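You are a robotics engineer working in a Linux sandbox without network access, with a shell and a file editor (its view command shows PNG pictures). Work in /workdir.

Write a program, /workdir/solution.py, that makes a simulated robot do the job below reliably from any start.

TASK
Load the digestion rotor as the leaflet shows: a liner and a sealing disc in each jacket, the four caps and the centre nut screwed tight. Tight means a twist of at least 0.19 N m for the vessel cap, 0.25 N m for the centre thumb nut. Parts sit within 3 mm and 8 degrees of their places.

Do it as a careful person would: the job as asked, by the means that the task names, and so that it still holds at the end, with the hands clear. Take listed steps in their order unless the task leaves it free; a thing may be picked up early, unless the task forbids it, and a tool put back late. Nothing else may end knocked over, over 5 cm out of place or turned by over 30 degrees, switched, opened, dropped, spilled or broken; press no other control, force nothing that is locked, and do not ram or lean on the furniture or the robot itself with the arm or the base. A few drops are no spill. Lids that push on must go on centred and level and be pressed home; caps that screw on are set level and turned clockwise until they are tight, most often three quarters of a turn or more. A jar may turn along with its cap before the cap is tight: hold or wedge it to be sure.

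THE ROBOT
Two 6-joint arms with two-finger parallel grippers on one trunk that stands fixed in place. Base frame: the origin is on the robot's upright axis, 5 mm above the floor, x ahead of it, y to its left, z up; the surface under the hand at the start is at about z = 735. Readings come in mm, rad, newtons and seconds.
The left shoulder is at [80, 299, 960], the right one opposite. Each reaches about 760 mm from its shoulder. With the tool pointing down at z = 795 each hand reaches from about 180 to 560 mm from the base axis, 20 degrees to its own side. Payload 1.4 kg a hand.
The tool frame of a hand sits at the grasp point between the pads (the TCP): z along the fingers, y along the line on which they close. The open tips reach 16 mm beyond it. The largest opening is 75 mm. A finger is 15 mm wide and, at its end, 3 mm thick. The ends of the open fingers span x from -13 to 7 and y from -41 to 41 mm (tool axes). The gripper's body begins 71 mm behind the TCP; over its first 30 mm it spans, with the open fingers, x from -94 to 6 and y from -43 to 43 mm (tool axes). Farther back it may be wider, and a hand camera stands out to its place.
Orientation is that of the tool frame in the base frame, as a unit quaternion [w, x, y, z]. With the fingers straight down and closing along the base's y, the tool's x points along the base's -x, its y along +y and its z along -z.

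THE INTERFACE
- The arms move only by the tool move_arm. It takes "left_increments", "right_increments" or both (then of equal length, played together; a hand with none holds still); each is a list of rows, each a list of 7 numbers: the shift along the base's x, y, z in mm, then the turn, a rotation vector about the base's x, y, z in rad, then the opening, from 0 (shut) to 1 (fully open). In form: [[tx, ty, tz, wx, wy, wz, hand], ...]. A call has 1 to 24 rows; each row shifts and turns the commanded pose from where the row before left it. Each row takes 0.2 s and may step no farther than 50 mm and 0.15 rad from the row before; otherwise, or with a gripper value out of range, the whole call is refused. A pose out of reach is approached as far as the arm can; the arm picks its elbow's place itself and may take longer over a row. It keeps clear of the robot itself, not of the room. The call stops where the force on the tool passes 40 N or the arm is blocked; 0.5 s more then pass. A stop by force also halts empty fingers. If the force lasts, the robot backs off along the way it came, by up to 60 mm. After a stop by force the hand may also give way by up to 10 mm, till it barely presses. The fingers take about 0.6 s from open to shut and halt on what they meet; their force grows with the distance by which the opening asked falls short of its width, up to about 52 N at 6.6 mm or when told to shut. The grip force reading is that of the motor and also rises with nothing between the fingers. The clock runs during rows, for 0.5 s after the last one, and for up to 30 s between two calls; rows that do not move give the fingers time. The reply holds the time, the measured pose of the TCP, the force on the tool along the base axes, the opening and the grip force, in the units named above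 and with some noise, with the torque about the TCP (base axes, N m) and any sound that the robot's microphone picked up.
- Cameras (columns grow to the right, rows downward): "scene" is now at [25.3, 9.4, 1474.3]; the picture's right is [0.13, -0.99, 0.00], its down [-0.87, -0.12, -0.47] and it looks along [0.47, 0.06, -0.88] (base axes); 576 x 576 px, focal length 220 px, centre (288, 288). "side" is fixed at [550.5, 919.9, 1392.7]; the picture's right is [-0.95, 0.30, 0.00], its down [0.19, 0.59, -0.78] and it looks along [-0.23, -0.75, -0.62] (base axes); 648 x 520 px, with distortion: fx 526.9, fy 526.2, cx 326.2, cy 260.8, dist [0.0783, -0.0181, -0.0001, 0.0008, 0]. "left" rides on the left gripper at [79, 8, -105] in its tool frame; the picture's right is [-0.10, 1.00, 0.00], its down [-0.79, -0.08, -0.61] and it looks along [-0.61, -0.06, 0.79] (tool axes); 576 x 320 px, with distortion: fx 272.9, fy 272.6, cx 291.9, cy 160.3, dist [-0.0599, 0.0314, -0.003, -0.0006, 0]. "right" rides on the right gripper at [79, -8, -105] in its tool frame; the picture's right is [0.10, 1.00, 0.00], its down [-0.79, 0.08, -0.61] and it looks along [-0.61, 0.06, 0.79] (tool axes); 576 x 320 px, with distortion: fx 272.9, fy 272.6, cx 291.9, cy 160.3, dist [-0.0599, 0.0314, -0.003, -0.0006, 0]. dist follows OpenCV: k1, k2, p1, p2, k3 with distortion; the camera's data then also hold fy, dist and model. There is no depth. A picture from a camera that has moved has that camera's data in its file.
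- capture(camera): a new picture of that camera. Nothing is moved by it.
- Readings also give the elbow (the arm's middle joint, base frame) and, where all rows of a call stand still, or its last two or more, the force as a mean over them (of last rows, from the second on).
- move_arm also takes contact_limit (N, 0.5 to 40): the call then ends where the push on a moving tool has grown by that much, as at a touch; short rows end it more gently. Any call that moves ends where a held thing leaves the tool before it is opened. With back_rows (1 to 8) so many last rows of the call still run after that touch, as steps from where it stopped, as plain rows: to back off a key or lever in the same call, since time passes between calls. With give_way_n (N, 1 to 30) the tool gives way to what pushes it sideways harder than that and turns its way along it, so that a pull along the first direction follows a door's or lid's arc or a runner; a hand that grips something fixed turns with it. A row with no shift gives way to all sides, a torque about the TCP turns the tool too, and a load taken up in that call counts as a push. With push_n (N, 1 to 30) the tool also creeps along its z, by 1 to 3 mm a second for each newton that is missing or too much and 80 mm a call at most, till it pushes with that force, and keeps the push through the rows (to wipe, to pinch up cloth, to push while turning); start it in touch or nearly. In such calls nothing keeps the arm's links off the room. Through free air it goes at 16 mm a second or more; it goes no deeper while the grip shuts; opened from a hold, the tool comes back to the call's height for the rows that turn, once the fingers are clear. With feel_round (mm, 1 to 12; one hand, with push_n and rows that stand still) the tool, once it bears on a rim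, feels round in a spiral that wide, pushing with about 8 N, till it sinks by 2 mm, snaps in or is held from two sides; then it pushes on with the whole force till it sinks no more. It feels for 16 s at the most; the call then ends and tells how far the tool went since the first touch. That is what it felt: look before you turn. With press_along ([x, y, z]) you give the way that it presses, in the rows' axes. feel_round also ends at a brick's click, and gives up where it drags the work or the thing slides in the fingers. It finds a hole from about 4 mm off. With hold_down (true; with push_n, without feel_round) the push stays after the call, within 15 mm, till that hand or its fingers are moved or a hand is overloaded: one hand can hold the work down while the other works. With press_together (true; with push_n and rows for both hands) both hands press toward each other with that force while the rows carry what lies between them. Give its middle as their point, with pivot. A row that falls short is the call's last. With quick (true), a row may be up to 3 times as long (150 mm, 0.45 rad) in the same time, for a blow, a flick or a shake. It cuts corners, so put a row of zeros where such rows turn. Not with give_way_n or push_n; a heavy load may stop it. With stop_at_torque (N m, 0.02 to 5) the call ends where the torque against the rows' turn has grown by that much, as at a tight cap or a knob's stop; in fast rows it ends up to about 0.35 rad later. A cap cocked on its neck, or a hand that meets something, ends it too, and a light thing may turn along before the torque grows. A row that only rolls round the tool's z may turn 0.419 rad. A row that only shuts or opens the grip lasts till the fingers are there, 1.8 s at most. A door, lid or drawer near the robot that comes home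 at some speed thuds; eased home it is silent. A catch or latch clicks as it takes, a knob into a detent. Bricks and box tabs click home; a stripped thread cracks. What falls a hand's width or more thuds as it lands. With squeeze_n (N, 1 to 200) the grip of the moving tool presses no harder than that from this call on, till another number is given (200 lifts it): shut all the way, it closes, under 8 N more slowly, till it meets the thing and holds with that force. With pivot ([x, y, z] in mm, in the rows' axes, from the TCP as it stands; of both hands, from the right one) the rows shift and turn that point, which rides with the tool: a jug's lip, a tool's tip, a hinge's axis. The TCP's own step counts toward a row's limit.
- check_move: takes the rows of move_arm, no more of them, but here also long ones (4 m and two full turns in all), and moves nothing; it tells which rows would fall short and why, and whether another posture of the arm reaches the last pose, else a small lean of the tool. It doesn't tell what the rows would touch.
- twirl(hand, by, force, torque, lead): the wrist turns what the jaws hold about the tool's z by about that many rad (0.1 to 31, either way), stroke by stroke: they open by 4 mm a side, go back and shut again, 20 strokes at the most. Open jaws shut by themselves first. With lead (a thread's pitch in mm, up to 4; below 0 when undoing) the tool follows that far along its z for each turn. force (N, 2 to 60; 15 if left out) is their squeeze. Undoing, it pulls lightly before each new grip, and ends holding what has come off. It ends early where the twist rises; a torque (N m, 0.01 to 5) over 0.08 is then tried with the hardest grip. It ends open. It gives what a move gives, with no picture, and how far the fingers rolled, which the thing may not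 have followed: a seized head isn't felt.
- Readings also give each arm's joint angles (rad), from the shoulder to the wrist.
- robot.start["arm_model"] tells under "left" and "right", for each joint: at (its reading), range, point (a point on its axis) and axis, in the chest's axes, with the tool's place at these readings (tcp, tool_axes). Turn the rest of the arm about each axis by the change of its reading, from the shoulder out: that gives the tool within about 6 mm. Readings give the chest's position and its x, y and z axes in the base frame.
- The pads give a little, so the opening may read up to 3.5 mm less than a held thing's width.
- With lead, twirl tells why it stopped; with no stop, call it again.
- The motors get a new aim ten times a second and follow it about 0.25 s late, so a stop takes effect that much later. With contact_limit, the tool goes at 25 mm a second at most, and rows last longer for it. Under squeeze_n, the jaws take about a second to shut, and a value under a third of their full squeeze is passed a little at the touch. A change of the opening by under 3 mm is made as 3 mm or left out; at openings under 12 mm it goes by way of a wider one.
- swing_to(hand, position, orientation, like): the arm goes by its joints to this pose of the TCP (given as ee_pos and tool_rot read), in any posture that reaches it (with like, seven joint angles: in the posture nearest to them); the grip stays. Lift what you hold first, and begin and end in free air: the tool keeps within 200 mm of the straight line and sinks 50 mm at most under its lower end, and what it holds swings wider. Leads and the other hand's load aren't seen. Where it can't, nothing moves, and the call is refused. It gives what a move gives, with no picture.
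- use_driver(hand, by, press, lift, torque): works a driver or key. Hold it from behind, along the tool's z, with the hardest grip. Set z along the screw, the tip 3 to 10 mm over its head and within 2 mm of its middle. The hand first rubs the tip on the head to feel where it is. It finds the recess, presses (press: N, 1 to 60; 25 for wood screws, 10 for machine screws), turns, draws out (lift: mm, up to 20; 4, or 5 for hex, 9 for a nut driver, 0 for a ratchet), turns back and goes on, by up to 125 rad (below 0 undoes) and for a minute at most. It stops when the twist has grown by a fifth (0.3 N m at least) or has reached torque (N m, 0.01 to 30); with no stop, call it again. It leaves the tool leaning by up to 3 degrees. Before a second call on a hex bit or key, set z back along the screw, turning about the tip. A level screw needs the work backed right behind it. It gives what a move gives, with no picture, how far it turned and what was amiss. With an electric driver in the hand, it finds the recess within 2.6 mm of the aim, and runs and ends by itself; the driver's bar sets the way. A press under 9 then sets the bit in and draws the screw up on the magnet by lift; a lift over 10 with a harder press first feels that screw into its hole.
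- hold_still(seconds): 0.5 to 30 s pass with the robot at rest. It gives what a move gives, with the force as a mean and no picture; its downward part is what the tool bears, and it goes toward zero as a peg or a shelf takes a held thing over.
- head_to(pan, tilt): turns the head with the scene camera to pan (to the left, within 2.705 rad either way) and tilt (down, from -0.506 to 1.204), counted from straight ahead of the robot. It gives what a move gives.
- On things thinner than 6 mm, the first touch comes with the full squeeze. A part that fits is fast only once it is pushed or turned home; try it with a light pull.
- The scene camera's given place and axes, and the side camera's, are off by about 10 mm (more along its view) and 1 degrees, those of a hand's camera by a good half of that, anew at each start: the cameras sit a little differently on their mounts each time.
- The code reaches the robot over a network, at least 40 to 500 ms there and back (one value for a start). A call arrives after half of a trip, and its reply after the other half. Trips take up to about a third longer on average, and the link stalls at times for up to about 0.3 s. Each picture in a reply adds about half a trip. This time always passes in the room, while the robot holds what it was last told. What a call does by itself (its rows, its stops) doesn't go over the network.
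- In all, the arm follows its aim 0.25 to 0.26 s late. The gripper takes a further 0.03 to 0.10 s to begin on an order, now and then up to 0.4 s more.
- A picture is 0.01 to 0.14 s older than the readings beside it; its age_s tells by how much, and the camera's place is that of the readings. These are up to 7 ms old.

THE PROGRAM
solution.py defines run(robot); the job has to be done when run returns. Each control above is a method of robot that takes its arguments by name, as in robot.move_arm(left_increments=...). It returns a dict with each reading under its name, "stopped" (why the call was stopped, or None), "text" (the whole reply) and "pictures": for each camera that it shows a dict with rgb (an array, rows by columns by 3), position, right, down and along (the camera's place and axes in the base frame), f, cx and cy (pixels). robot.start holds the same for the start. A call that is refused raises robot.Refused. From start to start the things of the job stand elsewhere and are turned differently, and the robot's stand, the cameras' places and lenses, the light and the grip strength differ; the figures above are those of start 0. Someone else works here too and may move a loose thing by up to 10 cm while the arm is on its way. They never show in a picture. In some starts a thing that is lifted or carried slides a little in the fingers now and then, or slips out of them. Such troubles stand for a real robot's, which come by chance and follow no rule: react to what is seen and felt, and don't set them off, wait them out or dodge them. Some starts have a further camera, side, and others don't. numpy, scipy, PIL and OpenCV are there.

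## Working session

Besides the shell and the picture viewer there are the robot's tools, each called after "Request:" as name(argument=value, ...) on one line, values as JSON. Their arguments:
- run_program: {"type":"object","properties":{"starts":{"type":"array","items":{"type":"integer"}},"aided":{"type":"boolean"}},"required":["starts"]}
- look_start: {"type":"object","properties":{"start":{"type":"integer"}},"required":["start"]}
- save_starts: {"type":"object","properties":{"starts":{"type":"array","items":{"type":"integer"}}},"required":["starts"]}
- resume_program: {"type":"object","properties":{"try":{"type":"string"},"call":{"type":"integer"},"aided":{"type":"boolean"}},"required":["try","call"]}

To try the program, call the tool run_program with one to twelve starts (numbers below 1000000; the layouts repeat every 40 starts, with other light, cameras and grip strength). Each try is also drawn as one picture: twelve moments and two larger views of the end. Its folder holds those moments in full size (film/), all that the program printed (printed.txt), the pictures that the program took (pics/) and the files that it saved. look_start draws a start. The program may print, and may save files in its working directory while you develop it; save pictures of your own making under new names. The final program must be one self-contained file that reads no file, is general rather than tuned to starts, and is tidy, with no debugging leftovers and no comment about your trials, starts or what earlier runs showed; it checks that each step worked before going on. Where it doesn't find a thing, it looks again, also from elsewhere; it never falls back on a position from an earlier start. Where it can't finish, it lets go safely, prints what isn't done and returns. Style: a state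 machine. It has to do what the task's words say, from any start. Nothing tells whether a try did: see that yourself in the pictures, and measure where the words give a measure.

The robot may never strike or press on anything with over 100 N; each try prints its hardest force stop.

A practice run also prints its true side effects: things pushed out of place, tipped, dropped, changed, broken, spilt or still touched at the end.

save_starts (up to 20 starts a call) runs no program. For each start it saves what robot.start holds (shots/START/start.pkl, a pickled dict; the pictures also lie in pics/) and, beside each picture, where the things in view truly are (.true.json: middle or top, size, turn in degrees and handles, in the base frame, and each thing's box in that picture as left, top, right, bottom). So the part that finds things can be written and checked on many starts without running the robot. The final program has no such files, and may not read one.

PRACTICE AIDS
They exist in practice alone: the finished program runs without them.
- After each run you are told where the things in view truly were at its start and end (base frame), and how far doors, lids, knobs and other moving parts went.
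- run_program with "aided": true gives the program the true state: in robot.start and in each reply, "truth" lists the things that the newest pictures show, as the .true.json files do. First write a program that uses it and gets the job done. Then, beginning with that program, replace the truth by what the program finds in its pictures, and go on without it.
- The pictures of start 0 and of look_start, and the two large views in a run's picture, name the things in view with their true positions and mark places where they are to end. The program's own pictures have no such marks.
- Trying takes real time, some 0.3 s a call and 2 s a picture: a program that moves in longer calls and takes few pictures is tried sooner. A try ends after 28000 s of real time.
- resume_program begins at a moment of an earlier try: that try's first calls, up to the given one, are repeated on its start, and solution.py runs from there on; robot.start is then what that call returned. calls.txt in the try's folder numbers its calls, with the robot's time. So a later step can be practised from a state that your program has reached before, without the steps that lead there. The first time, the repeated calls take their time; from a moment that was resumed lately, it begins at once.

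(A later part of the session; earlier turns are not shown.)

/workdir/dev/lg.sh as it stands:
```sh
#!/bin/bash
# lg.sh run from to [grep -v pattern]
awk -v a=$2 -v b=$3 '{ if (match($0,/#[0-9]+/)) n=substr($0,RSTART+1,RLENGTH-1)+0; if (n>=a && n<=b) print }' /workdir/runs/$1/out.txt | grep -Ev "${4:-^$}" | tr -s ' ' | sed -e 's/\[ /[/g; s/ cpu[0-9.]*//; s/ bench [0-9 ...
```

View /workdir/v/a.png

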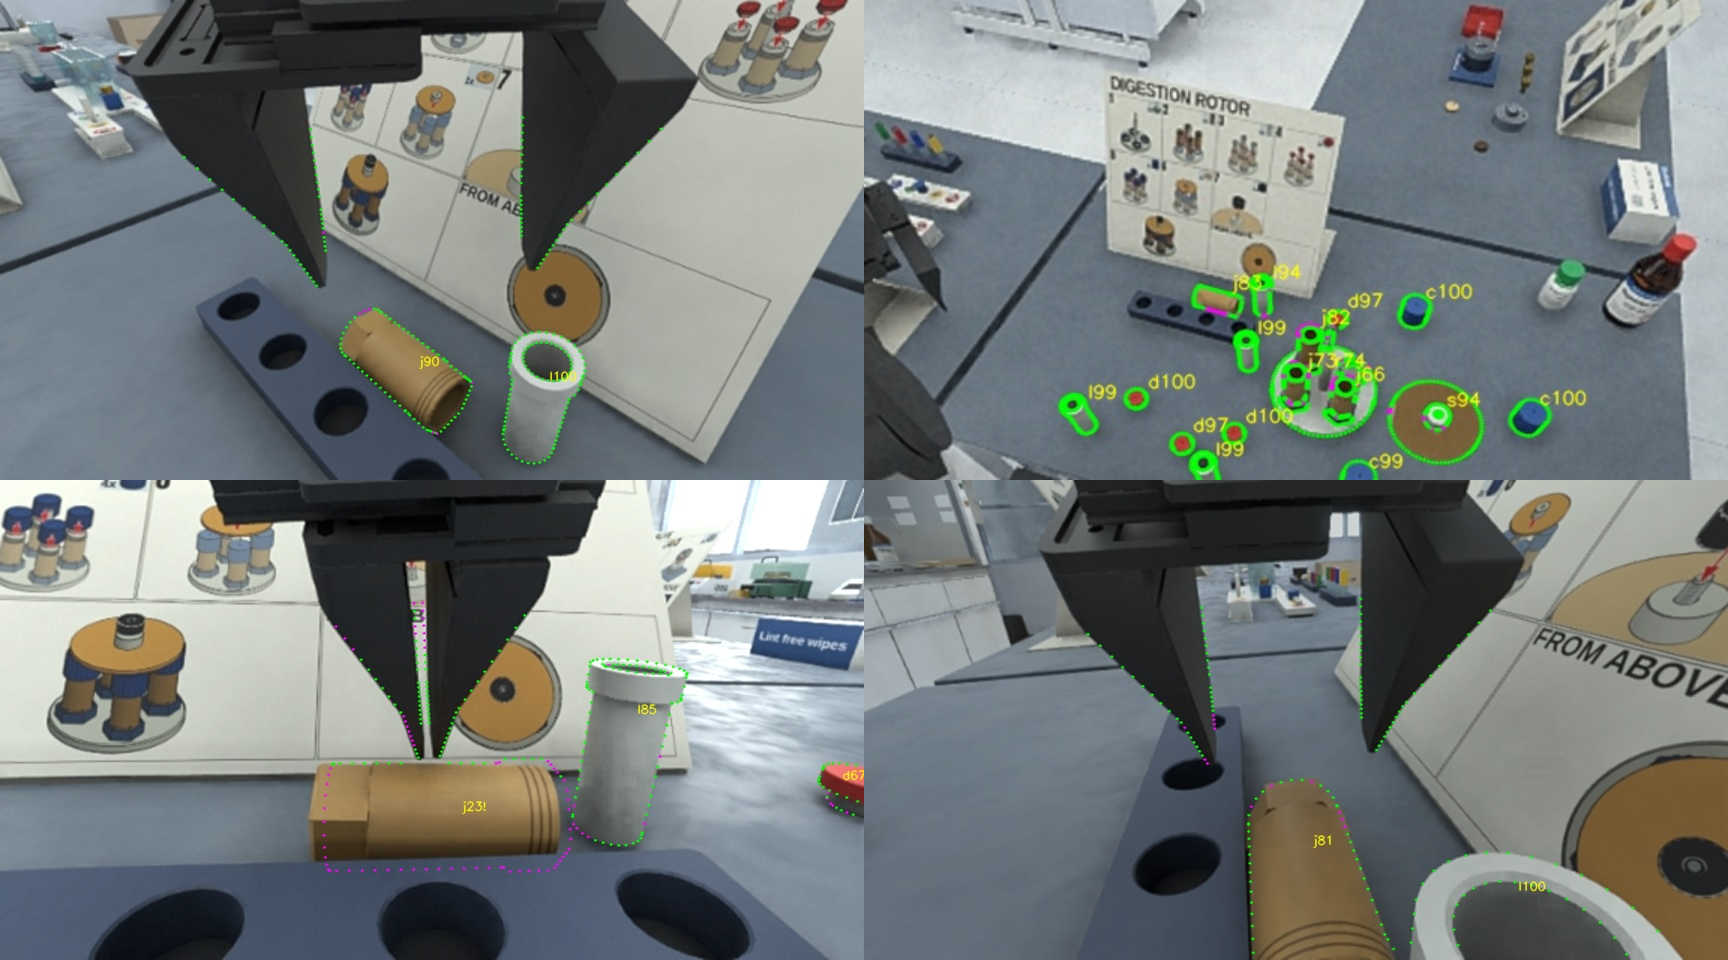

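```bash
cd /workdir && dev/lg.sh 033_start153 10 70 | grep -E "look|found|==" | cut -c1-150 | awk 'NR<8 || /GONE|found|search/' | head -24; dev/lg.sh 033_start84 1 400 | grep -B12 -A8 "held thing left" | cut -c1-140 | head -30
```

```text
 #12 look left rotor [520.1 -47.2] -1.608 r88 s95 j94 c99 d72 d74
 #14 look left rotor [522.1 -48.4] -1.616 r93 s93 c97 c99 c100 d67 l88
== #14 t37 w30 search
 #16 look scene rotor [522.3 -48.5] -1.617 r90 s98 j91 j99 j99 j97 c98 c100 c98 c100 d100 d100 d97 d100 l99 l99 l98 l97 n99
 found missing []
== #16 t42 w34 choose
 #17 look scene rotor [522.4 -48.6] -1.617 r90 s98 j93 j99 j99 j98 c98 c100 c99 c100 d100 d100 d97 d100 l99 l99 l97 l97 n100
== #43 t74 w71 search shield 0 [520.5 -47.4 125.3] right cost 1.0 tilt 0.40 yaw 0.52 
 #46 look scene rotor [521.3 -46.7] -1.622 r55 j94 j99 j97 j98 c97 c100 c99 c100 d100 d100 d96 l99 l99 l98 l97 n99 !d[645. -101.] GONE d
 found missing ['shield', 'sealing disc']
 found sealing disc[645. -101. -0.] s0.71 lean0 missing ['shield']
 found missing ['shield']
 found missing ['shield']
 found missing ['shield']
 #56 look right rotor [520.6 -47. ] -1.615 j59 d80 l99 !r[521. -47.] !j[528. 87.] !d[503. 180.] GONE d
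 found missing ['shield', 'sealing disc']
 found missing ['shield', 'sealing disc']
 #61 look left rotor [520.9 -47.2] -1.616 j97 j98 j98 l98 l98 !r[521. -47.] !d[645. -102.] GONE d
 found sealing disc[504. 180. -0.] s0.97 lean0 missing ['shield', 'sealing disc']
 found missing ['shield', 'sealing disc']
 found missing ['shield', 'sealing disc']
 found sealing disc[646. -103. -0.] s0.79 lean0 missing ['shield']
 found missing ['shield']
 #91 look right rotor [447.4 -8.2] -1.733 s97 j78 d84 l82 l99
 truth [449.0, 2.0, 876.0] [-1.4 9. -6.1] yaw -144.0 6.7 tilt 0
== #91 t126 w122 grasp shield 0 [450.4 -6.9 870.1] right cost 10.7 tilt 0.20 yaw 0.65 
 #92 move r n7 t128 p [452.5 20.2 902.7] e [0.7 0.6 4.4] [1 -4 -10 6 -4 -3] F [5 5 2] Tz 0.0 gap 57.0
 #93 look right rotor [447.4 -8.2] -1.733 s89 j91 d75 l76
 truth [449.0, 2.0, 876.0] [-0.4 9.8 -7.3] yaw -144.0 2.9 tilt 0
 #94 move r n1 t129 p [449.8 19.2 902.4] e [-0.3 1.1 3.5] [3 -12 8 -7 -3 -4] F [5 5 1] Tz -0.07 gap 57.0
 #95 move r n1 t130 p [449.6 19.1 900.5] e [-0. 0.4 3.3] [1 -12 9 -7 -2 0] F [-4 -3 -1] Tz -0.07 gap 57.0
 #96 move r n2 t132 p [450.2 19.5 902.5] e [0.5 0.7 5.3] [2 -14 6 -6 -3 0] F [4 3 2] Tz 0.02 gap 37.0
 #97 move r n5 t133 p [454. 21. 942.4] e [2.3 0.9 -0.4] [0 12 -20 4 -2 6] F [-9 -9 -4] Tz -0.01 gap 37.0
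== #97 t133 w128 carry shield 0 [453. -7.9 910.8] right cost 10.7 tilt 0.20 yaw 0.65 
 #98 move r n4 t135 p [453.1 20.1 956.2] e [3.8 -0.5 -6.5] [-6 2 24 -26 1 -1] F [5 4 2] Tz 0.01 gap 0.0
 | stopped in row 4 (right hand): the held thing left the tool; the commanded pose is now the measured one
A move did not go through: stopped in row 4 (right hand): the held thing left the tool; the commanded pose is now the measured one
== #98 t135 w130 recover shield 0 [451.4 -8.5 923.6] right cost 10.7 tilt 0.20 yaw 0.92 
 #99 move r n2 t136 p [453.8 21. 963.1] e [0.8 1.1 6.8] [1 10 -47 23 0 1] F [0 0 0] Tz -0.01 gap 46.8
== #99 t136 w130 check shield 0 [451.4 -8.5 923.6] right cost 10.7 tilt 0.20 yaw 0.92 
 #100 look right rotor [447.4 -8.3] -1.734 j78 j75 l81 !s[451. -9.]
 SEATED shield False 451.4 -8.5 52.6 lean 0.1 sup 0.90
== #100 t136 w131 choose
 #101 look scene rotor [448.5 -7.4] -1.720 r62 j94 j96 j96 j93 c98 c100 c65 d100 d100 l99 l99 l98 n100 !s[447. -8.]
== #101 t136 w134 approach shield 0 [447.4 -8.3 872.3] right cost 8.9 tilt 0.30 yaw 0.65 
```

```bash
cd /workdir && wc -l src/*.py && cat src/80_job.py
```

```text
   208 src/10_geometry.py
   135 src/20_belief.py
   137 src/30_things.py
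   279 src/40_view.py
   401 src/50_world.py
   339 src/60_plan.py
   155 src/70_arm.py
   599 src/80_job.py
  2253 total
# ---------------------------------------------------------------- the job

# A place for one part: the thing that takes it, and the foot of the seated part in that thing's frame.
Seat = namedtuple('Seat', 'kind base foot')
Thread = namedtuple('Thread', 'angle length torque')
SKEWS = (0.0, 0.8, -0.8)     # directions to look from, counted from the line between the shoulder and the thing
THREADS = {CAP.name: Thread(6 * PI, 7.5, 0.19), NUT.name: Thread(12.16 * PI, 7.6, 0.25)}


class Job:
    """The state machine: each state is a method that returns the next state."""

    def __init__(self, robot):
        self.robot, self.world = robot, World(robot.start)
        self.arms = {}
        self.arms.update({side: Arm(robot, self.world, side, self.arms) for side in SIDES})
        self.arm = self.arms['left']
        self.plan = None
        self.tight = set()
        self.turned = 0.0           # how far the cap or nut in work has been turned
        self.found = 0              # how many things the last search left located
        self.setbacks = Counter()   # by part and state
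        self.failed = []            # plans that did not work, and where the part was then

    def run(self):
        state = self.survey
        while state:
            try:
                state = state()
            except (Stopped, self.robot.Refused) as trouble:
                print('A move did not go through:', trouble)
                state = self.recover if self.may_retry(None, 'move', 40) else \
                    self.finish if self.may_retry(None, 'finish', 3) else self.report

    # ---- looking

    def use(self, side):
        if side != self.arm.side:
            self.arm.park()
        self.arm = self.arms[side]
        return self.arm

    def glance(self):
        return self.world.observe('scene', self.robot.capture(camera='scene')['pictures']['scene'])

    def overview(self):
        for arm in self.arms.values():
            arm.park()
        return self.glance()

    def look_at(self, target, skew=0.0, sides=None):
        sides = sides or sorted(SIDES, key=lambda side: side != self.arm.side)
        side, q = viewing_angles(self.world, sides, target, skew)
        if side is None:
            return None
        arm = self.use(side)
        arm.gap = FULL_GAP
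        arm.travel(q)
        return arm.look()

    def dismiss(self, part):
        self.world.dismissed += [] if part.certain else [(part.kind, part.centre())]
        part.parent = None

    def find_in(self, view):
        """Find missing parts in a view, and look more closely at those that may be something else."""
        world = self.world
        for _ in range(30):
            world.find_missing(view)
            part = next((part for part in world.parts if part.parent is world.bench and not part.certain), None)
            if part is None:
                break
            view = self.look_at(part.centre(), SKEWS[world.dismissals(part.kind, part.centre()) % 3])
            if not part.certain:
                self.dismiss(part)

    # ---- planning

    def may_retry(self, part, step, limit):
        self.setbacks[part, step] += 1
        return self.setbacks[part, step] <= limit

    def note_failure(self):
        self.failed.append((self.plan, self.plan.part.centre()))

    def failures(self, part, within=math.inf):
        return [plan for plan, place in self.failed if plan.part is part and apart(place, part.centre()) < within]

    def taking_costs(self, part):
        costs = bench_costs(self.world, part, grip_place(part)) + 3 * len(self.failures(part, 20))
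        for plan in self.failures(part):
            likeness = np.exp(-(wrap(YAWS - plan.yaw) / 0.5) ** 2 - ((TILTS[:, None] - plan.tilt) / 0.3) ** 2)
            costs[SIDES.index(plan.side)] += 3 * likeness
        return costs

    def seated(self, kind, base=None):
        return [part for part in self.world.parts
                if part.kind is kind and isinstance(part.parent, Thing) and base in (None, part.parent)]

    def slack(self):
        return [part for part in self.seated(CAP) + self.seated(NUT) if part not in self.tight]

    def open_seats(self, kind):
        rotor = self.world.rotor
        if kind is JACKET:
            return [Seat(kind, rotor, socket + up(kind.seat)) for socket in SOCKETS
                    if all(apart(socket, jacket.p) > 20 for jacket in self.seated(JACKET))]
        bases, floor = ([rotor], 0) if kind.count == 1 else (self.seated(JACKET), JACKET.seat)
        return [Seat(kind, base, up(kind.seat - floor)) for base in bases if not self.seated(kind, base)]

    def around(self, kind, base):
        """The obstacles for a hand that works on a part of this kind: all but the stack that the part is on."""
        if base is self.world.rotor:
            return Obstacles(self.world, [] if kind is JACKET else [base] + self.seated(kind))
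        return Obstacles(self.world, [base] + [part for part in self.world.parts if part.parent is base])

    @staticmethod
    def place_of(seat):
        p, R = seat.base.pose()
        mouth = p + R @ (seat.foot + up(seat.kind.entry - seat.kind.seat))
        return mouth - up(seat.kind.entry - seat.kind.seat)

    def make_plan(self, parts, seats):
        """The cheapest way to bring one of the upright parts to one of the seats, if need be by way of the bench."""
        world, kind = self.world, parts[0].kind
        taking = [self.taking_costs(part) for part in parts]
        putting = [posture_costs(world, self.place_of(seat) + up(kind.grip), release_gap(kind),
                                 self.around(kind, seat.base), kind.entry - kind.seat + 22) + low_view(kind) for seat in seats]
        plans = []
        for part, take in zip(parts, taking):
            turn = bearing(world.rotor.R[:, 0]) - bearing(part.R[:, 0]) if part.flats_known else None
            for seat, put in zip(seats, putting):
                cost, side, tilt, yaw = best_pair(take, put, turn)
                plans.append(Plan(cost + (side != self.arm.side), part, side, tilt, yaw, seat))
        if min(plan.cost for plan in plans) > 6:
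            part, take = min(zip(parts, taking), key=lambda pair: pair[1].min())
            plans.append(plan_relay(world, part, take, putting))
        return cheapest(plans)

    def plan_ahead(self):
        """How to bring out, while there is still room, a part that the loaded rotor would shut in."""
        world, (middle, _) = self.world, self.world.rotor.pose()
        loaded = Obstacles(world, world.parts, [(*middle[:2], SHIELD.radius, middle[2] + SHIELD.seat)])
        for part in world.parts:
            if part.parent is world.bench and part.upright() and apart(part.p, middle) < 300 and \
                    posture_costs(world, grip_place(part), pick_gap(part.kind), loaded, HOVER).min() > 15:
                plan = plan_relay(world, part, self.taking_costs(part), [low_view(part.kind)[None]])
                plan = plan if plan.cost < DRAG_COST else cheapest([plan, plan_dragging(world, part)])
                if plan.cost < math.inf and self.may_retry(part, 'ahead', 6):
                    return plan
        return NO_PLAN

    def plan_step(self, kind):
        """How to seat the next part of a kind, or else how to stand one up or draw one out."""
        parts = [part for part in self.world.loose(kind) if len(self.failures(part)) < 10]
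        parts = [part for part in parts if part.p[2] > 14 and part.upright()] or parts
        upright = [part for part in parts if part.upright()]
        plans = [self.make_plan(upright, self.open_seats(kind))] if upright else []
        if cheapest(plans).cost > DRAG_COST:
            plans += [plan_righting(self.world, part, 7 * len(self.failures(part, 20))) for part in parts if part not in upright]
        if cheapest(plans).cost > DRAG_COST:
            plans += [plan_dragging(self.world, part) for part in parts if part.p[2] < 50 and self.setbacks[part, 'drag'] < 8]
        return cheapest(plans)

    def upright_tilt(self):
        """The tilt of the tool at which its part is upright."""
        axis = self.arm.held().R[:, 2]
        return math.atan2(-axis[0], -axis[2])

    def holding_pose(self, foot, yaw):
        """The pose of the tool, at this yaw, that holds its part upright with the foot there."""
        part, R = self.arm.held(), tool_axes(yaw, self.upright_tilt())
        R = swing(R @ part.R[:, 2], up(1)) @ R
        return foot - R @ part.p, R

    def leaving_pose(self, spot, R):
        """The pose of the tool, with about these axes, at which its part rests on a spot of the bench."""
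        part = self.arm.held()
        foot, axes = resting_pose(part.kind, R @ part.R[:, 2])
        R = swing(R @ part.R[:, 2], axes[:, 2]) @ R
        return spot + foot - R @ part.p, R

    def plan_leaving(self):
        """A spot and the tool's axes to leave its part with: as planned, or else upright, or else as it was taken."""
        world, plan, part = self.world, self.plan, self.arm.held()
        spots = ([] if plan.spot is None else [plan.spot]) + free_spots(world, part, 12)
        ways = ([plan.laying] if plan.laying else []) + [(None, self.upright_tilt()), (None, plan.tilt)]
        obstacles, shape = Obstacles(world), hand_points(pick_gap(part.kind))
        least, best = math.inf, (np.r_[part.centre()[:2], world.bench.p[2]], self.arm.tool.pose()[1])
        for rank, ((wanted, tilt), spot) in enumerate(itertools.product(ways, spots)):
            for yaw in YAWS if least > 2 * rank + 10 else []:
                R = tool_axes(yaw, tilt)
                cost = 2 * rank + posture_cost(self.arm.tool, *self.leaving_pose(spot, R), shape, obstacles, HOVER)
                cost += 0 if wanted is None else 8 * abs(wrap(yaw - wanted))
                if cost < least:
                    least, best = cost, (spot, R)
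        return best

    def matching_yaw(self, yaw):
        """The nearest yaw of the tool at which a held jacket's flats match the sockets'."""
        part = self.arm.held()
        if part.kind is not JACKET or not self.plan.seat:
            return yaw
        flats = self.holding_pose(np.zeros(3), yaw)[1] @ part.R[:, 0]
        return yaw + wrap(bearing(self.world.rotor.R[:, 0]) - bearing(flats), PI / 3)

    def best_holding_yaw(self, foot, obstacles, rise):
        shape = hand_points(release_gap(self.arm.held().kind))
        yaws = {round(wrap(self.matching_yaw(yaw)), 4) for yaw in YAWS}
        cost, yaw = min((posture_cost(self.arm.tool, *self.holding_pose(foot, yaw), shape, obstacles, rise), yaw)
                        for yaw in yaws)
        return yaw if cost < math.inf else None

    def over_seat(self, height):
        """The pose that holds the part over its seat; after two misses the aim is varied."""
        misses = self.setbacks[self.plan.part, 'insert']
        shift = rz(2.4 * misses) @ [0.6 * misses * (misses > 1), 0, height]
        return self.holding_pose(self.place_of(self.plan.seat) + shift, self.matching_yaw(self.plan.yaw))

    def height_over_seat(self):
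        return self.plan.part.pose()[0][2] - self.place_of(self.plan.seat)[2]

    def touched_rotor(self, hard=1.0):
        self.world.rotor.loosen(hard * np.array([.5, .5, 0, 0, 0, .01]))

    def misfit(self, foot, allowed):
        """Look at the part just let go: how far it is from sitting level with its foot there. None if it is gone."""
        world, part, base = self.world, self.plan.part, self.plan.seat.base
        R, misfit = rz(bearing(part.pose_in(base)[1][:, 0])), 0.0
        part.put(world.bench, *part.pose_in(world.bench), [3, 3, 4, .06, .06, .05])
        view = self.arm.look()
        world.find_seated(view, part, base, foot, R)
        if part.seen_in is view:
            p, axes = part.pose_in(base)
            misfit = max(p[2] - foot[2], 22 * lean(axes), 0.4 * apart(p, foot))
        if misfit < allowed:
            part.put(base, foot, R, [.3, .3, .1, 0, 0, .02] if base is world.rotor else np.zeros(6))
        return misfit if part.seen_in is view or not world.gone(view, part) else None

    def take_back(self, lost=False):
        """Count a part that does not sit in its seat as loose, or as lost."""
        part, bench = self.plan.part, self.world.bench
        part.put(bench, *part.pose_in(bench), [2, 2, 2, .05, .05, .05])
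        if lost:
            self.dismiss(part)
        self.note_failure()
        return self.choose

    def give_up(self, kind):
        """Forget the loose parts of a kind, of which none can be taken, and search for others."""
        world = self.world
        world.dismissed = 3 * [(kind, part.centre()) for part in world.loose(kind)]
        for part in world.loose(kind):
            part.parent = None
        self.failed.clear()
        return self.search

    def turn(self, target):
        """Turn the seated cap or nut stroke by stroke until it has been turned so far clockwise in all.

        True if the twist has stopped the hand twice running before that."""
        part, seat, kind = self.plan.part, self.plan.seat, self.plan.part.kind
        thread, sense, stops = THREADS[kind.name], np.sign(target - self.turned), 0
        lowest = self.place_of(seat) + up(kind.grip - thread.length)
        costs = posture_costs(self.world, lowest, release_gap(kind), self.around(kind, seat.base), 35)
        side, tilt, low, high = best_stroke(costs, self.arm.side)
        arm, middle = self.use(side), (low + high) / 2

        def pose(yaw, rise=0.0):
            R = tool_axes(yaw, tilt)
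            return grip_place(part) + up(rise - 1) - R @ GRIP_POINT, R

        def arc(start, end, step, rise=0.0):
            yaws = np.linspace(start, end, math.ceil(abs(end - start) / step) + 1)[1:]
            path = [arm.tool.solve(*pose(yaw, rise)) for yaw in yaws]
            if any(q is None for q in path):
                raise Stopped('the stroke is out of reach')
            return path

        def yaw_now():
            return middle + wrap(tool_yaw(arm.tool.pose()[1]) - middle)

        arm.gap = release_gap(kind)
        arm.reach(*pose(middle, 28))
        arm.look()
        if arm.off_by(*pose(middle, 28), GRIP_POINT) > 20:
            raise Stopped('the rotor has moved')
        arm.settle(*pose(middle, 28), GRIP_POINT, 3.5)
        arm.glide((*pose(middle), 6))
        while stops < 2 and sense * (target - self.turned) > 0:
            start, end = middle + sense * (high - middle) * np.array([not stops, -1])
            arm.follow(arc(yaw_now(), start, 0.3), quick=True)
            self.touched_rotor(1 + 4 * stops)
            arm.look()
            arm.settle(*pose(start), GRIP_POINT, 2.5)
            arm.grip(0)
            start = yaw_now()
            brisk = 0 if stops else thread.angle - 1 - self.turned
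            slow_from = end if sense < 0 else max(end, start - max(0.08, brisk))
            try:
                arm.follow(arc(start, slow_from, 0.22, -1.5 * sense) + arc(slow_from, end, 0.04, -1.5), free=False,
                           quick=True, stop_at_torque=thread.torque + (0.05 if sense > 0 else 0.5))
                stops = 0
            except Stopped:
                stops = stops + 1 if abs(start - yaw_now()) < 0.35 or sense > 0 and self.turned > thread.angle + 1 else 1
            self.turned += start - yaw_now()
            part.p = seat.foot - up(thread.length * np.clip(self.turned / thread.angle, 0, 1))
            arm.grip(release_gap(kind))
        arm.rise(30)
        self.touched_rotor(5)
        return stops == 2

    def abandon(self):
        """Note that the plan did not work, and get the hand free for another."""
        self.note_failure()
        if self.arm.held():
            self.plan.part.flats_known = False
            return self.set_down
        self.arm.rise(HOVER)
        return self.choose

    # ---- states

    def survey(self):
        """Find everything from above, then learn each arm's errors by looking at the rotor."""
        world = self.world
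        for side in SIDES:
            world.fit_fingers(world.view(side, self.robot.start['pictures'][side]))
        view = self.overview()
        world.find_bench(view)
        world.find_missing(view)
        world.clutter = Clutter(world, view)
        for spot in grid((420, 560, 280), (0, 180, -180, 360, -360), [world.bench.p[2] + 30]):
            if world.rotor.parent is None:
                self.look_at(spot)
        if world.rotor.parent is None:
            return self.finish
        for side in ('right', 'left'):
            for skew in (0.8, -0.8):
                self.look_at(world.rotor.pose()[0] + up(30), skew, [side])
        return self.search

    def search(self):
        """Look for what is missing from the head, then from the hands till every spot of the bench has been seen."""
        world = self.world
        for _ in range(3):
            dismissed, view = len(world.dismissed), self.overview()
            self.find_in(view)
            if len(world.dismissed) == dismissed:
                break
        spots = 30 * np.unique(np.rint(world.spots / 30), axis=0) + world.bench.p + up(10)
        for thing in world.located():
            spots = spots[norm(spots[:, :2] - thing.centre()[:2]) > thing.kind.radius + 12]
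        unlikely = 400.0 * world.plainly_shown(view, spots) + 10 * np.maximum(0, CHEST_PLATE[1][0] - spots[:, 0]) + \
            (norm(spots[:, :2] - self.plan.part.centre()[:2]) if self.plan else spots[:, 0] - spots[:, 1] / 4)
        spots, skew = spots[np.argsort(unlikely)], SKEWS[self.setbacks[None, 'search'] % 3]
        while len(spots) and world.missing():
            view = self.look_at(spots[0], skew)
            seen = world.plainly_shown(view, spots) | (norm(spots - spots[0]) < 45) if view else np.arange(len(spots)) == 0
            spots = spots[~seen]
            self.find_in(view)
        self.found = len(world.located())
        return self.choose

    def choose(self):
        """Take the leaflet's next step."""
        world = self.world
        self.glance()
        if len(world.located()) < self.found:
            return self.search
        kind = next((kind for kind in LEAFLET_ORDER if self.open_seats(kind)), None)
        plan = self.plan_ahead() if kind is JACKET and not self.seated(JACKET) else NO_PLAN
        plan = plan if plan.cost < math.inf else self.plan_step(kind)
        if plan.cost == math.inf:
            return self.give_up(kind) if kind and self.may_retry(None, 'search', 4) else self.finish
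        self.plan = plan
        if plan.dragging is not None:
            return self.drag
        return self.inspect if kind is JACKET and plan.seat and not plan.part.flats_known else self.approach

    def drag(self):
        """Set the shut fingertips on the part and draw it along the bench."""
        plan, part, (offset, R) = self.plan, self.plan.part, self.plan.dragging
        arm = self.use(plan.side)
        self.setbacks[part, 'drag'] += 1
        arm.gap, step = DRAG_GAP, (plan.spot - top_of(part)) / 5
        arm.reach(top_of(part) + offset + up(25), R)
        part.loosen([2, 2, 0, 0, 0, 0])
        arm.look()
        if part.parent is None or arm.off_by(top_of(part) + offset + up(25), R, GRIP_POINT) > 15:
            return self.choose
        start = top_of(part) + offset
        arm.settle(start + up(9), R, GRIP_POINT, 2)
        arm.glide((start - up(9), R, 4), free=False)
        for count in range(1, 6):
            arm.glide((start + count * step - up(9), R, 4), free=False)
            part.put(self.world.bench, part.p + step / 2, part.R, [6, 6, .2, .003, .003, .1])
            view = arm.look()
            if part.seen_in is not view or apart(arm.tool.pose()[0], top_of(part) + offset) > 6:
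                break
        part.flats_known = False
        arm.rise(HOVER)
        arm.look()
        return self.choose

    def inspect(self):
        """See how the jacket's foot is turned, and plan the grasp accordingly."""
        jacket = self.plan.part
        for skew in SKEWS:
            if jacket.parent and not jacket.flats_known:
                view = self.look_at(jacket.pose()[0] + up(20), skew, [self.plan.side])
                if view and jacket.seen_in is view:
                    self.world.find_flats(view, jacket)
        if jacket.parent:
            self.plan = self.make_plan([jacket], self.open_seats(JACKET))
        return self.approach if jacket.parent and self.plan.cost < math.inf else self.choose

    def approach(self):
        """Bring the open hand over the part and look at it closely."""
        plan, part = self.plan, self.plan.part
        arm = self.use(plan.side)
        expected, R = grip_place(part), tool_axes(plan.yaw, plan.tilt)
        arm.gap = pick_gap(part.kind)
        arm.reach(expected + up(HOVER) - R @ GRIP_POINT, R)
        part.loosen([2, 2, 0, 0, 0, 0])
        view = arm.look()
        if part.seen_in is view and self.world.find_ends(view, part):
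            return self.choose if self.may_retry(part, 'ends', 8) else self.abandon()
        if part.seen_in is view and apart(grip_place(part), expected) < 12:
            return self.grasp
        self.note_failure()
        if part.seen_in is not view and self.world.showing(view, part)[1] > 0.4:
            self.dismiss(part)
            self.find_in(view)
        return self.choose

    def grasp(self):
        """Lower the fingers round the part, shut them, check the width between them, and lift."""
        arm, part, kind = self.arm, self.plan.part, self.plan.part.kind
        expected, R = grip_place(part), tool_axes(self.plan.yaw, self.plan.tilt)
        arm.glide((expected + up(24) - R @ GRIP_POINT, R, 10), (expected - R @ GRIP_POINT, R, 6))
        view = arm.look()
        part.parent = self.world.bench      # from so low down, something else may hide it
        if arm.off_by(grip_place(part) - R @ GRIP_POINT, R, GRIP_POINT) > 10:
            return self.abandon()
        if kind is JACKET and part.seen_in is view:
            self.world.find_flats(view, part)
        arm.settle(grip_place(part) - R @ GRIP_POINT, R, GRIP_POINT, 1.8)
        arm.grip(0)
        if abs(arm.tool.gap - kind.width) > 4:
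            arm.grip(pick_gap(kind))
            return self.abandon()
        p, axes = part.pose_in(arm.tool)
        p[1] -= (p + axes[:, 2] * kind.grip)[1]
        part.put(arm.tool, p, axes, [1, .4, 1, .012, .015, .02], GRIP_POINT)
        arm.rise(40)
        self.setbacks[part, 'insert'] = self.setbacks[part, 'align'] = 0
        return self.carry if self.plan.seat else self.set_down

    def set_down(self):
        """Put the held part on a free spot, to take it again in a better way."""
        arm, part, (spot, R) = self.arm, self.arm.held(), self.plan_leaving()
        self.plan = self.plan._replace(seat=None)
        arm.reach(*self.leaving_pose(spot + up(30), R))
        arm.look()
        arm.glide((*self.leaving_pose(spot + up(8), R), 10), (*self.leaving_pose(spot - up(2), R), 3), free=False)
        middle, R = part.centre() * [1, 1, 0], part.pose()[1]
        foot, axes = resting_pose(part.kind, R[:, 2])
        arm.grip(pick_gap(part.kind))
        part.put(self.world.bench, middle + foot, axes @ rz(bearing(R[:, 0] @ axes)), [3, 3, .2, .003, .003, .1])
        arm.rise(HOVER)
        arm.look()
        return self.choose

    def carry(self):
        arm, seat, kind = self.arm, self.plan.seat, self.plan.part.kind
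        rise = kind.entry - kind.seat + 22
        yaw = self.best_holding_yaw(self.place_of(seat), self.around(kind, seat.base), rise)
        if yaw is None:
            return self.set_down
        self.plan = self.plan._replace(yaw=yaw)
        arm.reach(*self.over_seat(rise))
        return self.align

    def align(self):
        """Look at the held part and its seat together, and bring the one just over the other."""
        arm, part = self.arm, self.plan.part
        height = part.kind.entry - part.kind.seat + 5
        for count in range(4):
            view = arm.look()
            if not self.world.find_held(view, part):
                return self.abandon()
            if part.kind is JACKET and not part.flats_known:
                self.world.find_flats(view, part)
            if arm.off_by(*self.over_seat(self.height_over_seat()), np.array([-50, 0, -100])) > 20:
                return self.carry if self.may_retry(part, 'align', 8) else self.abandon()
            if count and arm.off_by(*self.over_seat(height), part.p) < 1.3:
                break
            arm.settle(*self.over_seat(height), part.p, 1.3)
        return self.insert

    def insert(self):
        """Lower the part into its seat; if it does not go in, aim again.

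        The shield hides the post, so it feels for it in a spiral; a jacket is twisted till its flats match."""
        arm, part = self.arm, self.plan.part
        entry, keyed = part.kind.entry - part.kind.seat, part.kind is JACKET
        home, (p, R) = min(0.6 * entry, 7), self.over_seat(max(-4, entry - 11))
        arm.glide((p, R, 2.5), free=False)
        for angles in 2.8 * np.sqrt(np.arange(4, 84)).reshape(-1, 10):
            if part.kind is SHIELD and self.height_over_seat() > entry - 4.5:
                arm.glide(*[(p + rz(angle) @ [0.42 * angle, 0, 0], R, 2.5) for angle in angles], free=False)
                if self.height_over_seat() < entry - 4.5:
                    self.world.rotor.p = part.pose()[0] * [1, 1, 0]
                    self.touched_rotor(10)
        if keyed or entry > 8 and self.height_over_seat() < entry - 4.5:
            arm.glide((*self.over_seat(-3), 6), free=False)
        for twist in (0.05, 0.05, 0.05, -0.2, -0.05, -0.05, 0.15):
            if keyed and self.height_over_seat() > home:
                part.R = part.R @ rz(twist)
                arm.glide((*self.over_seat(-3), 6), free=False)
        self.touched_rotor()
        if self.height_over_seat() < home:
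            return self.release
        arm.rise(entry + 9 - self.height_over_seat(), 6)
        return self.align if self.may_retry(part, 'insert', 3 * part.flats_known if keyed else 6) else self.abandon()

    def release(self):
        arm, part = self.arm, self.plan.part
        arm.grip(part.kind.width + 3.5)
        arm.grip(release_gap(part.kind))
        part.put(self.world.bench, *part.pose_in(self.world.bench), [2, 2, 2, .05, .05, .05])
        arm.rise(30)
        return self.check

    def check(self):
        """See that the part sits in its seat; a cap or the nut may stand a little proud until its thread catches."""
        threaded = self.plan.part.kind.name in THREADS
        allowed, self.turned = 3.4 if threaded else 2.4, 0.0
        misfit = self.misfit(self.plan.seat.foot, allowed)
        if misfit is None or misfit >= allowed:
            return self.take_back(lost=misfit is None)
        return self.screw if threaded else self.choose

    def screw(self):
        """Turn a cap or the nut until it is tight, and see that it has gone down its thread."""
        thread = THREADS[self.plan.part.kind.name]
        stopped = self.turn(thread.angle + 20)
        allowed = 5.0 if self.turned > thread.angle - 2 else 2.4
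        misfit = self.misfit(self.plan.seat.foot - up(thread.length), allowed)
        if misfit is None:
            return self.take_back(lost=True)
        if not stopped or misfit >= allowed:
            return self.unscrew
        self.tight.add(self.plan.part)
        return self.choose

    def unscrew(self):
        """Undo a cap or nut that has jammed or not caught, to set it on afresh."""
        self.turned = min(self.turned, THREADS[self.plan.part.kind.name].angle)
        return self.finish if self.turn(-3) else self.take_back()

    def recover(self):
        """After a move has ended early, back away and find out how things stand."""
        arm, plan, part = self.arm, self.plan, self.arm.held()
        self.touched_rotor(5)
        if part and not arm.empty():
            arm.rise(40)
            return self.carry if plan.seat and self.may_retry(part, 'align', 8) else self.abandon()
        if part:
            part.put(None, *part.pose(), np.zeros(6))
        arm.grip(min(FULL_GAP, max(arm.gap, release_gap(plan.part.kind) if plan else 0)))
        if part and plan.seat and apart(part.p, self.place_of(plan.seat)) < 8:
            arm.rise(15)
            return self.check
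        arm.rise(40)
        if plan and plan.part in self.slack():
            return self.screw
        if plan and not part:
            self.note_failure()
        return self.choose

    def finish(self):
        """Put down what is held and take the hands away."""
        if self.arm.held():
            self.set_down()
        for arm in self.arms.values():
            arm.park()
        return self.report

    def report(self):
        undone = ['%d x %s not in place' % (kind.count - len(self.seated(kind)), kind.name)
                  for kind in LEAFLET_ORDER if len(self.seated(kind)) < kind.count]
        undone += ['a %s not tight' % part.kind.name for part in self.slack()]
        print('Not done: ' + ', '.join(undone) if undone else 'The rotor is loaded; the caps and the nut are tight.')


def run(robot):
    Job(robot).run()
```

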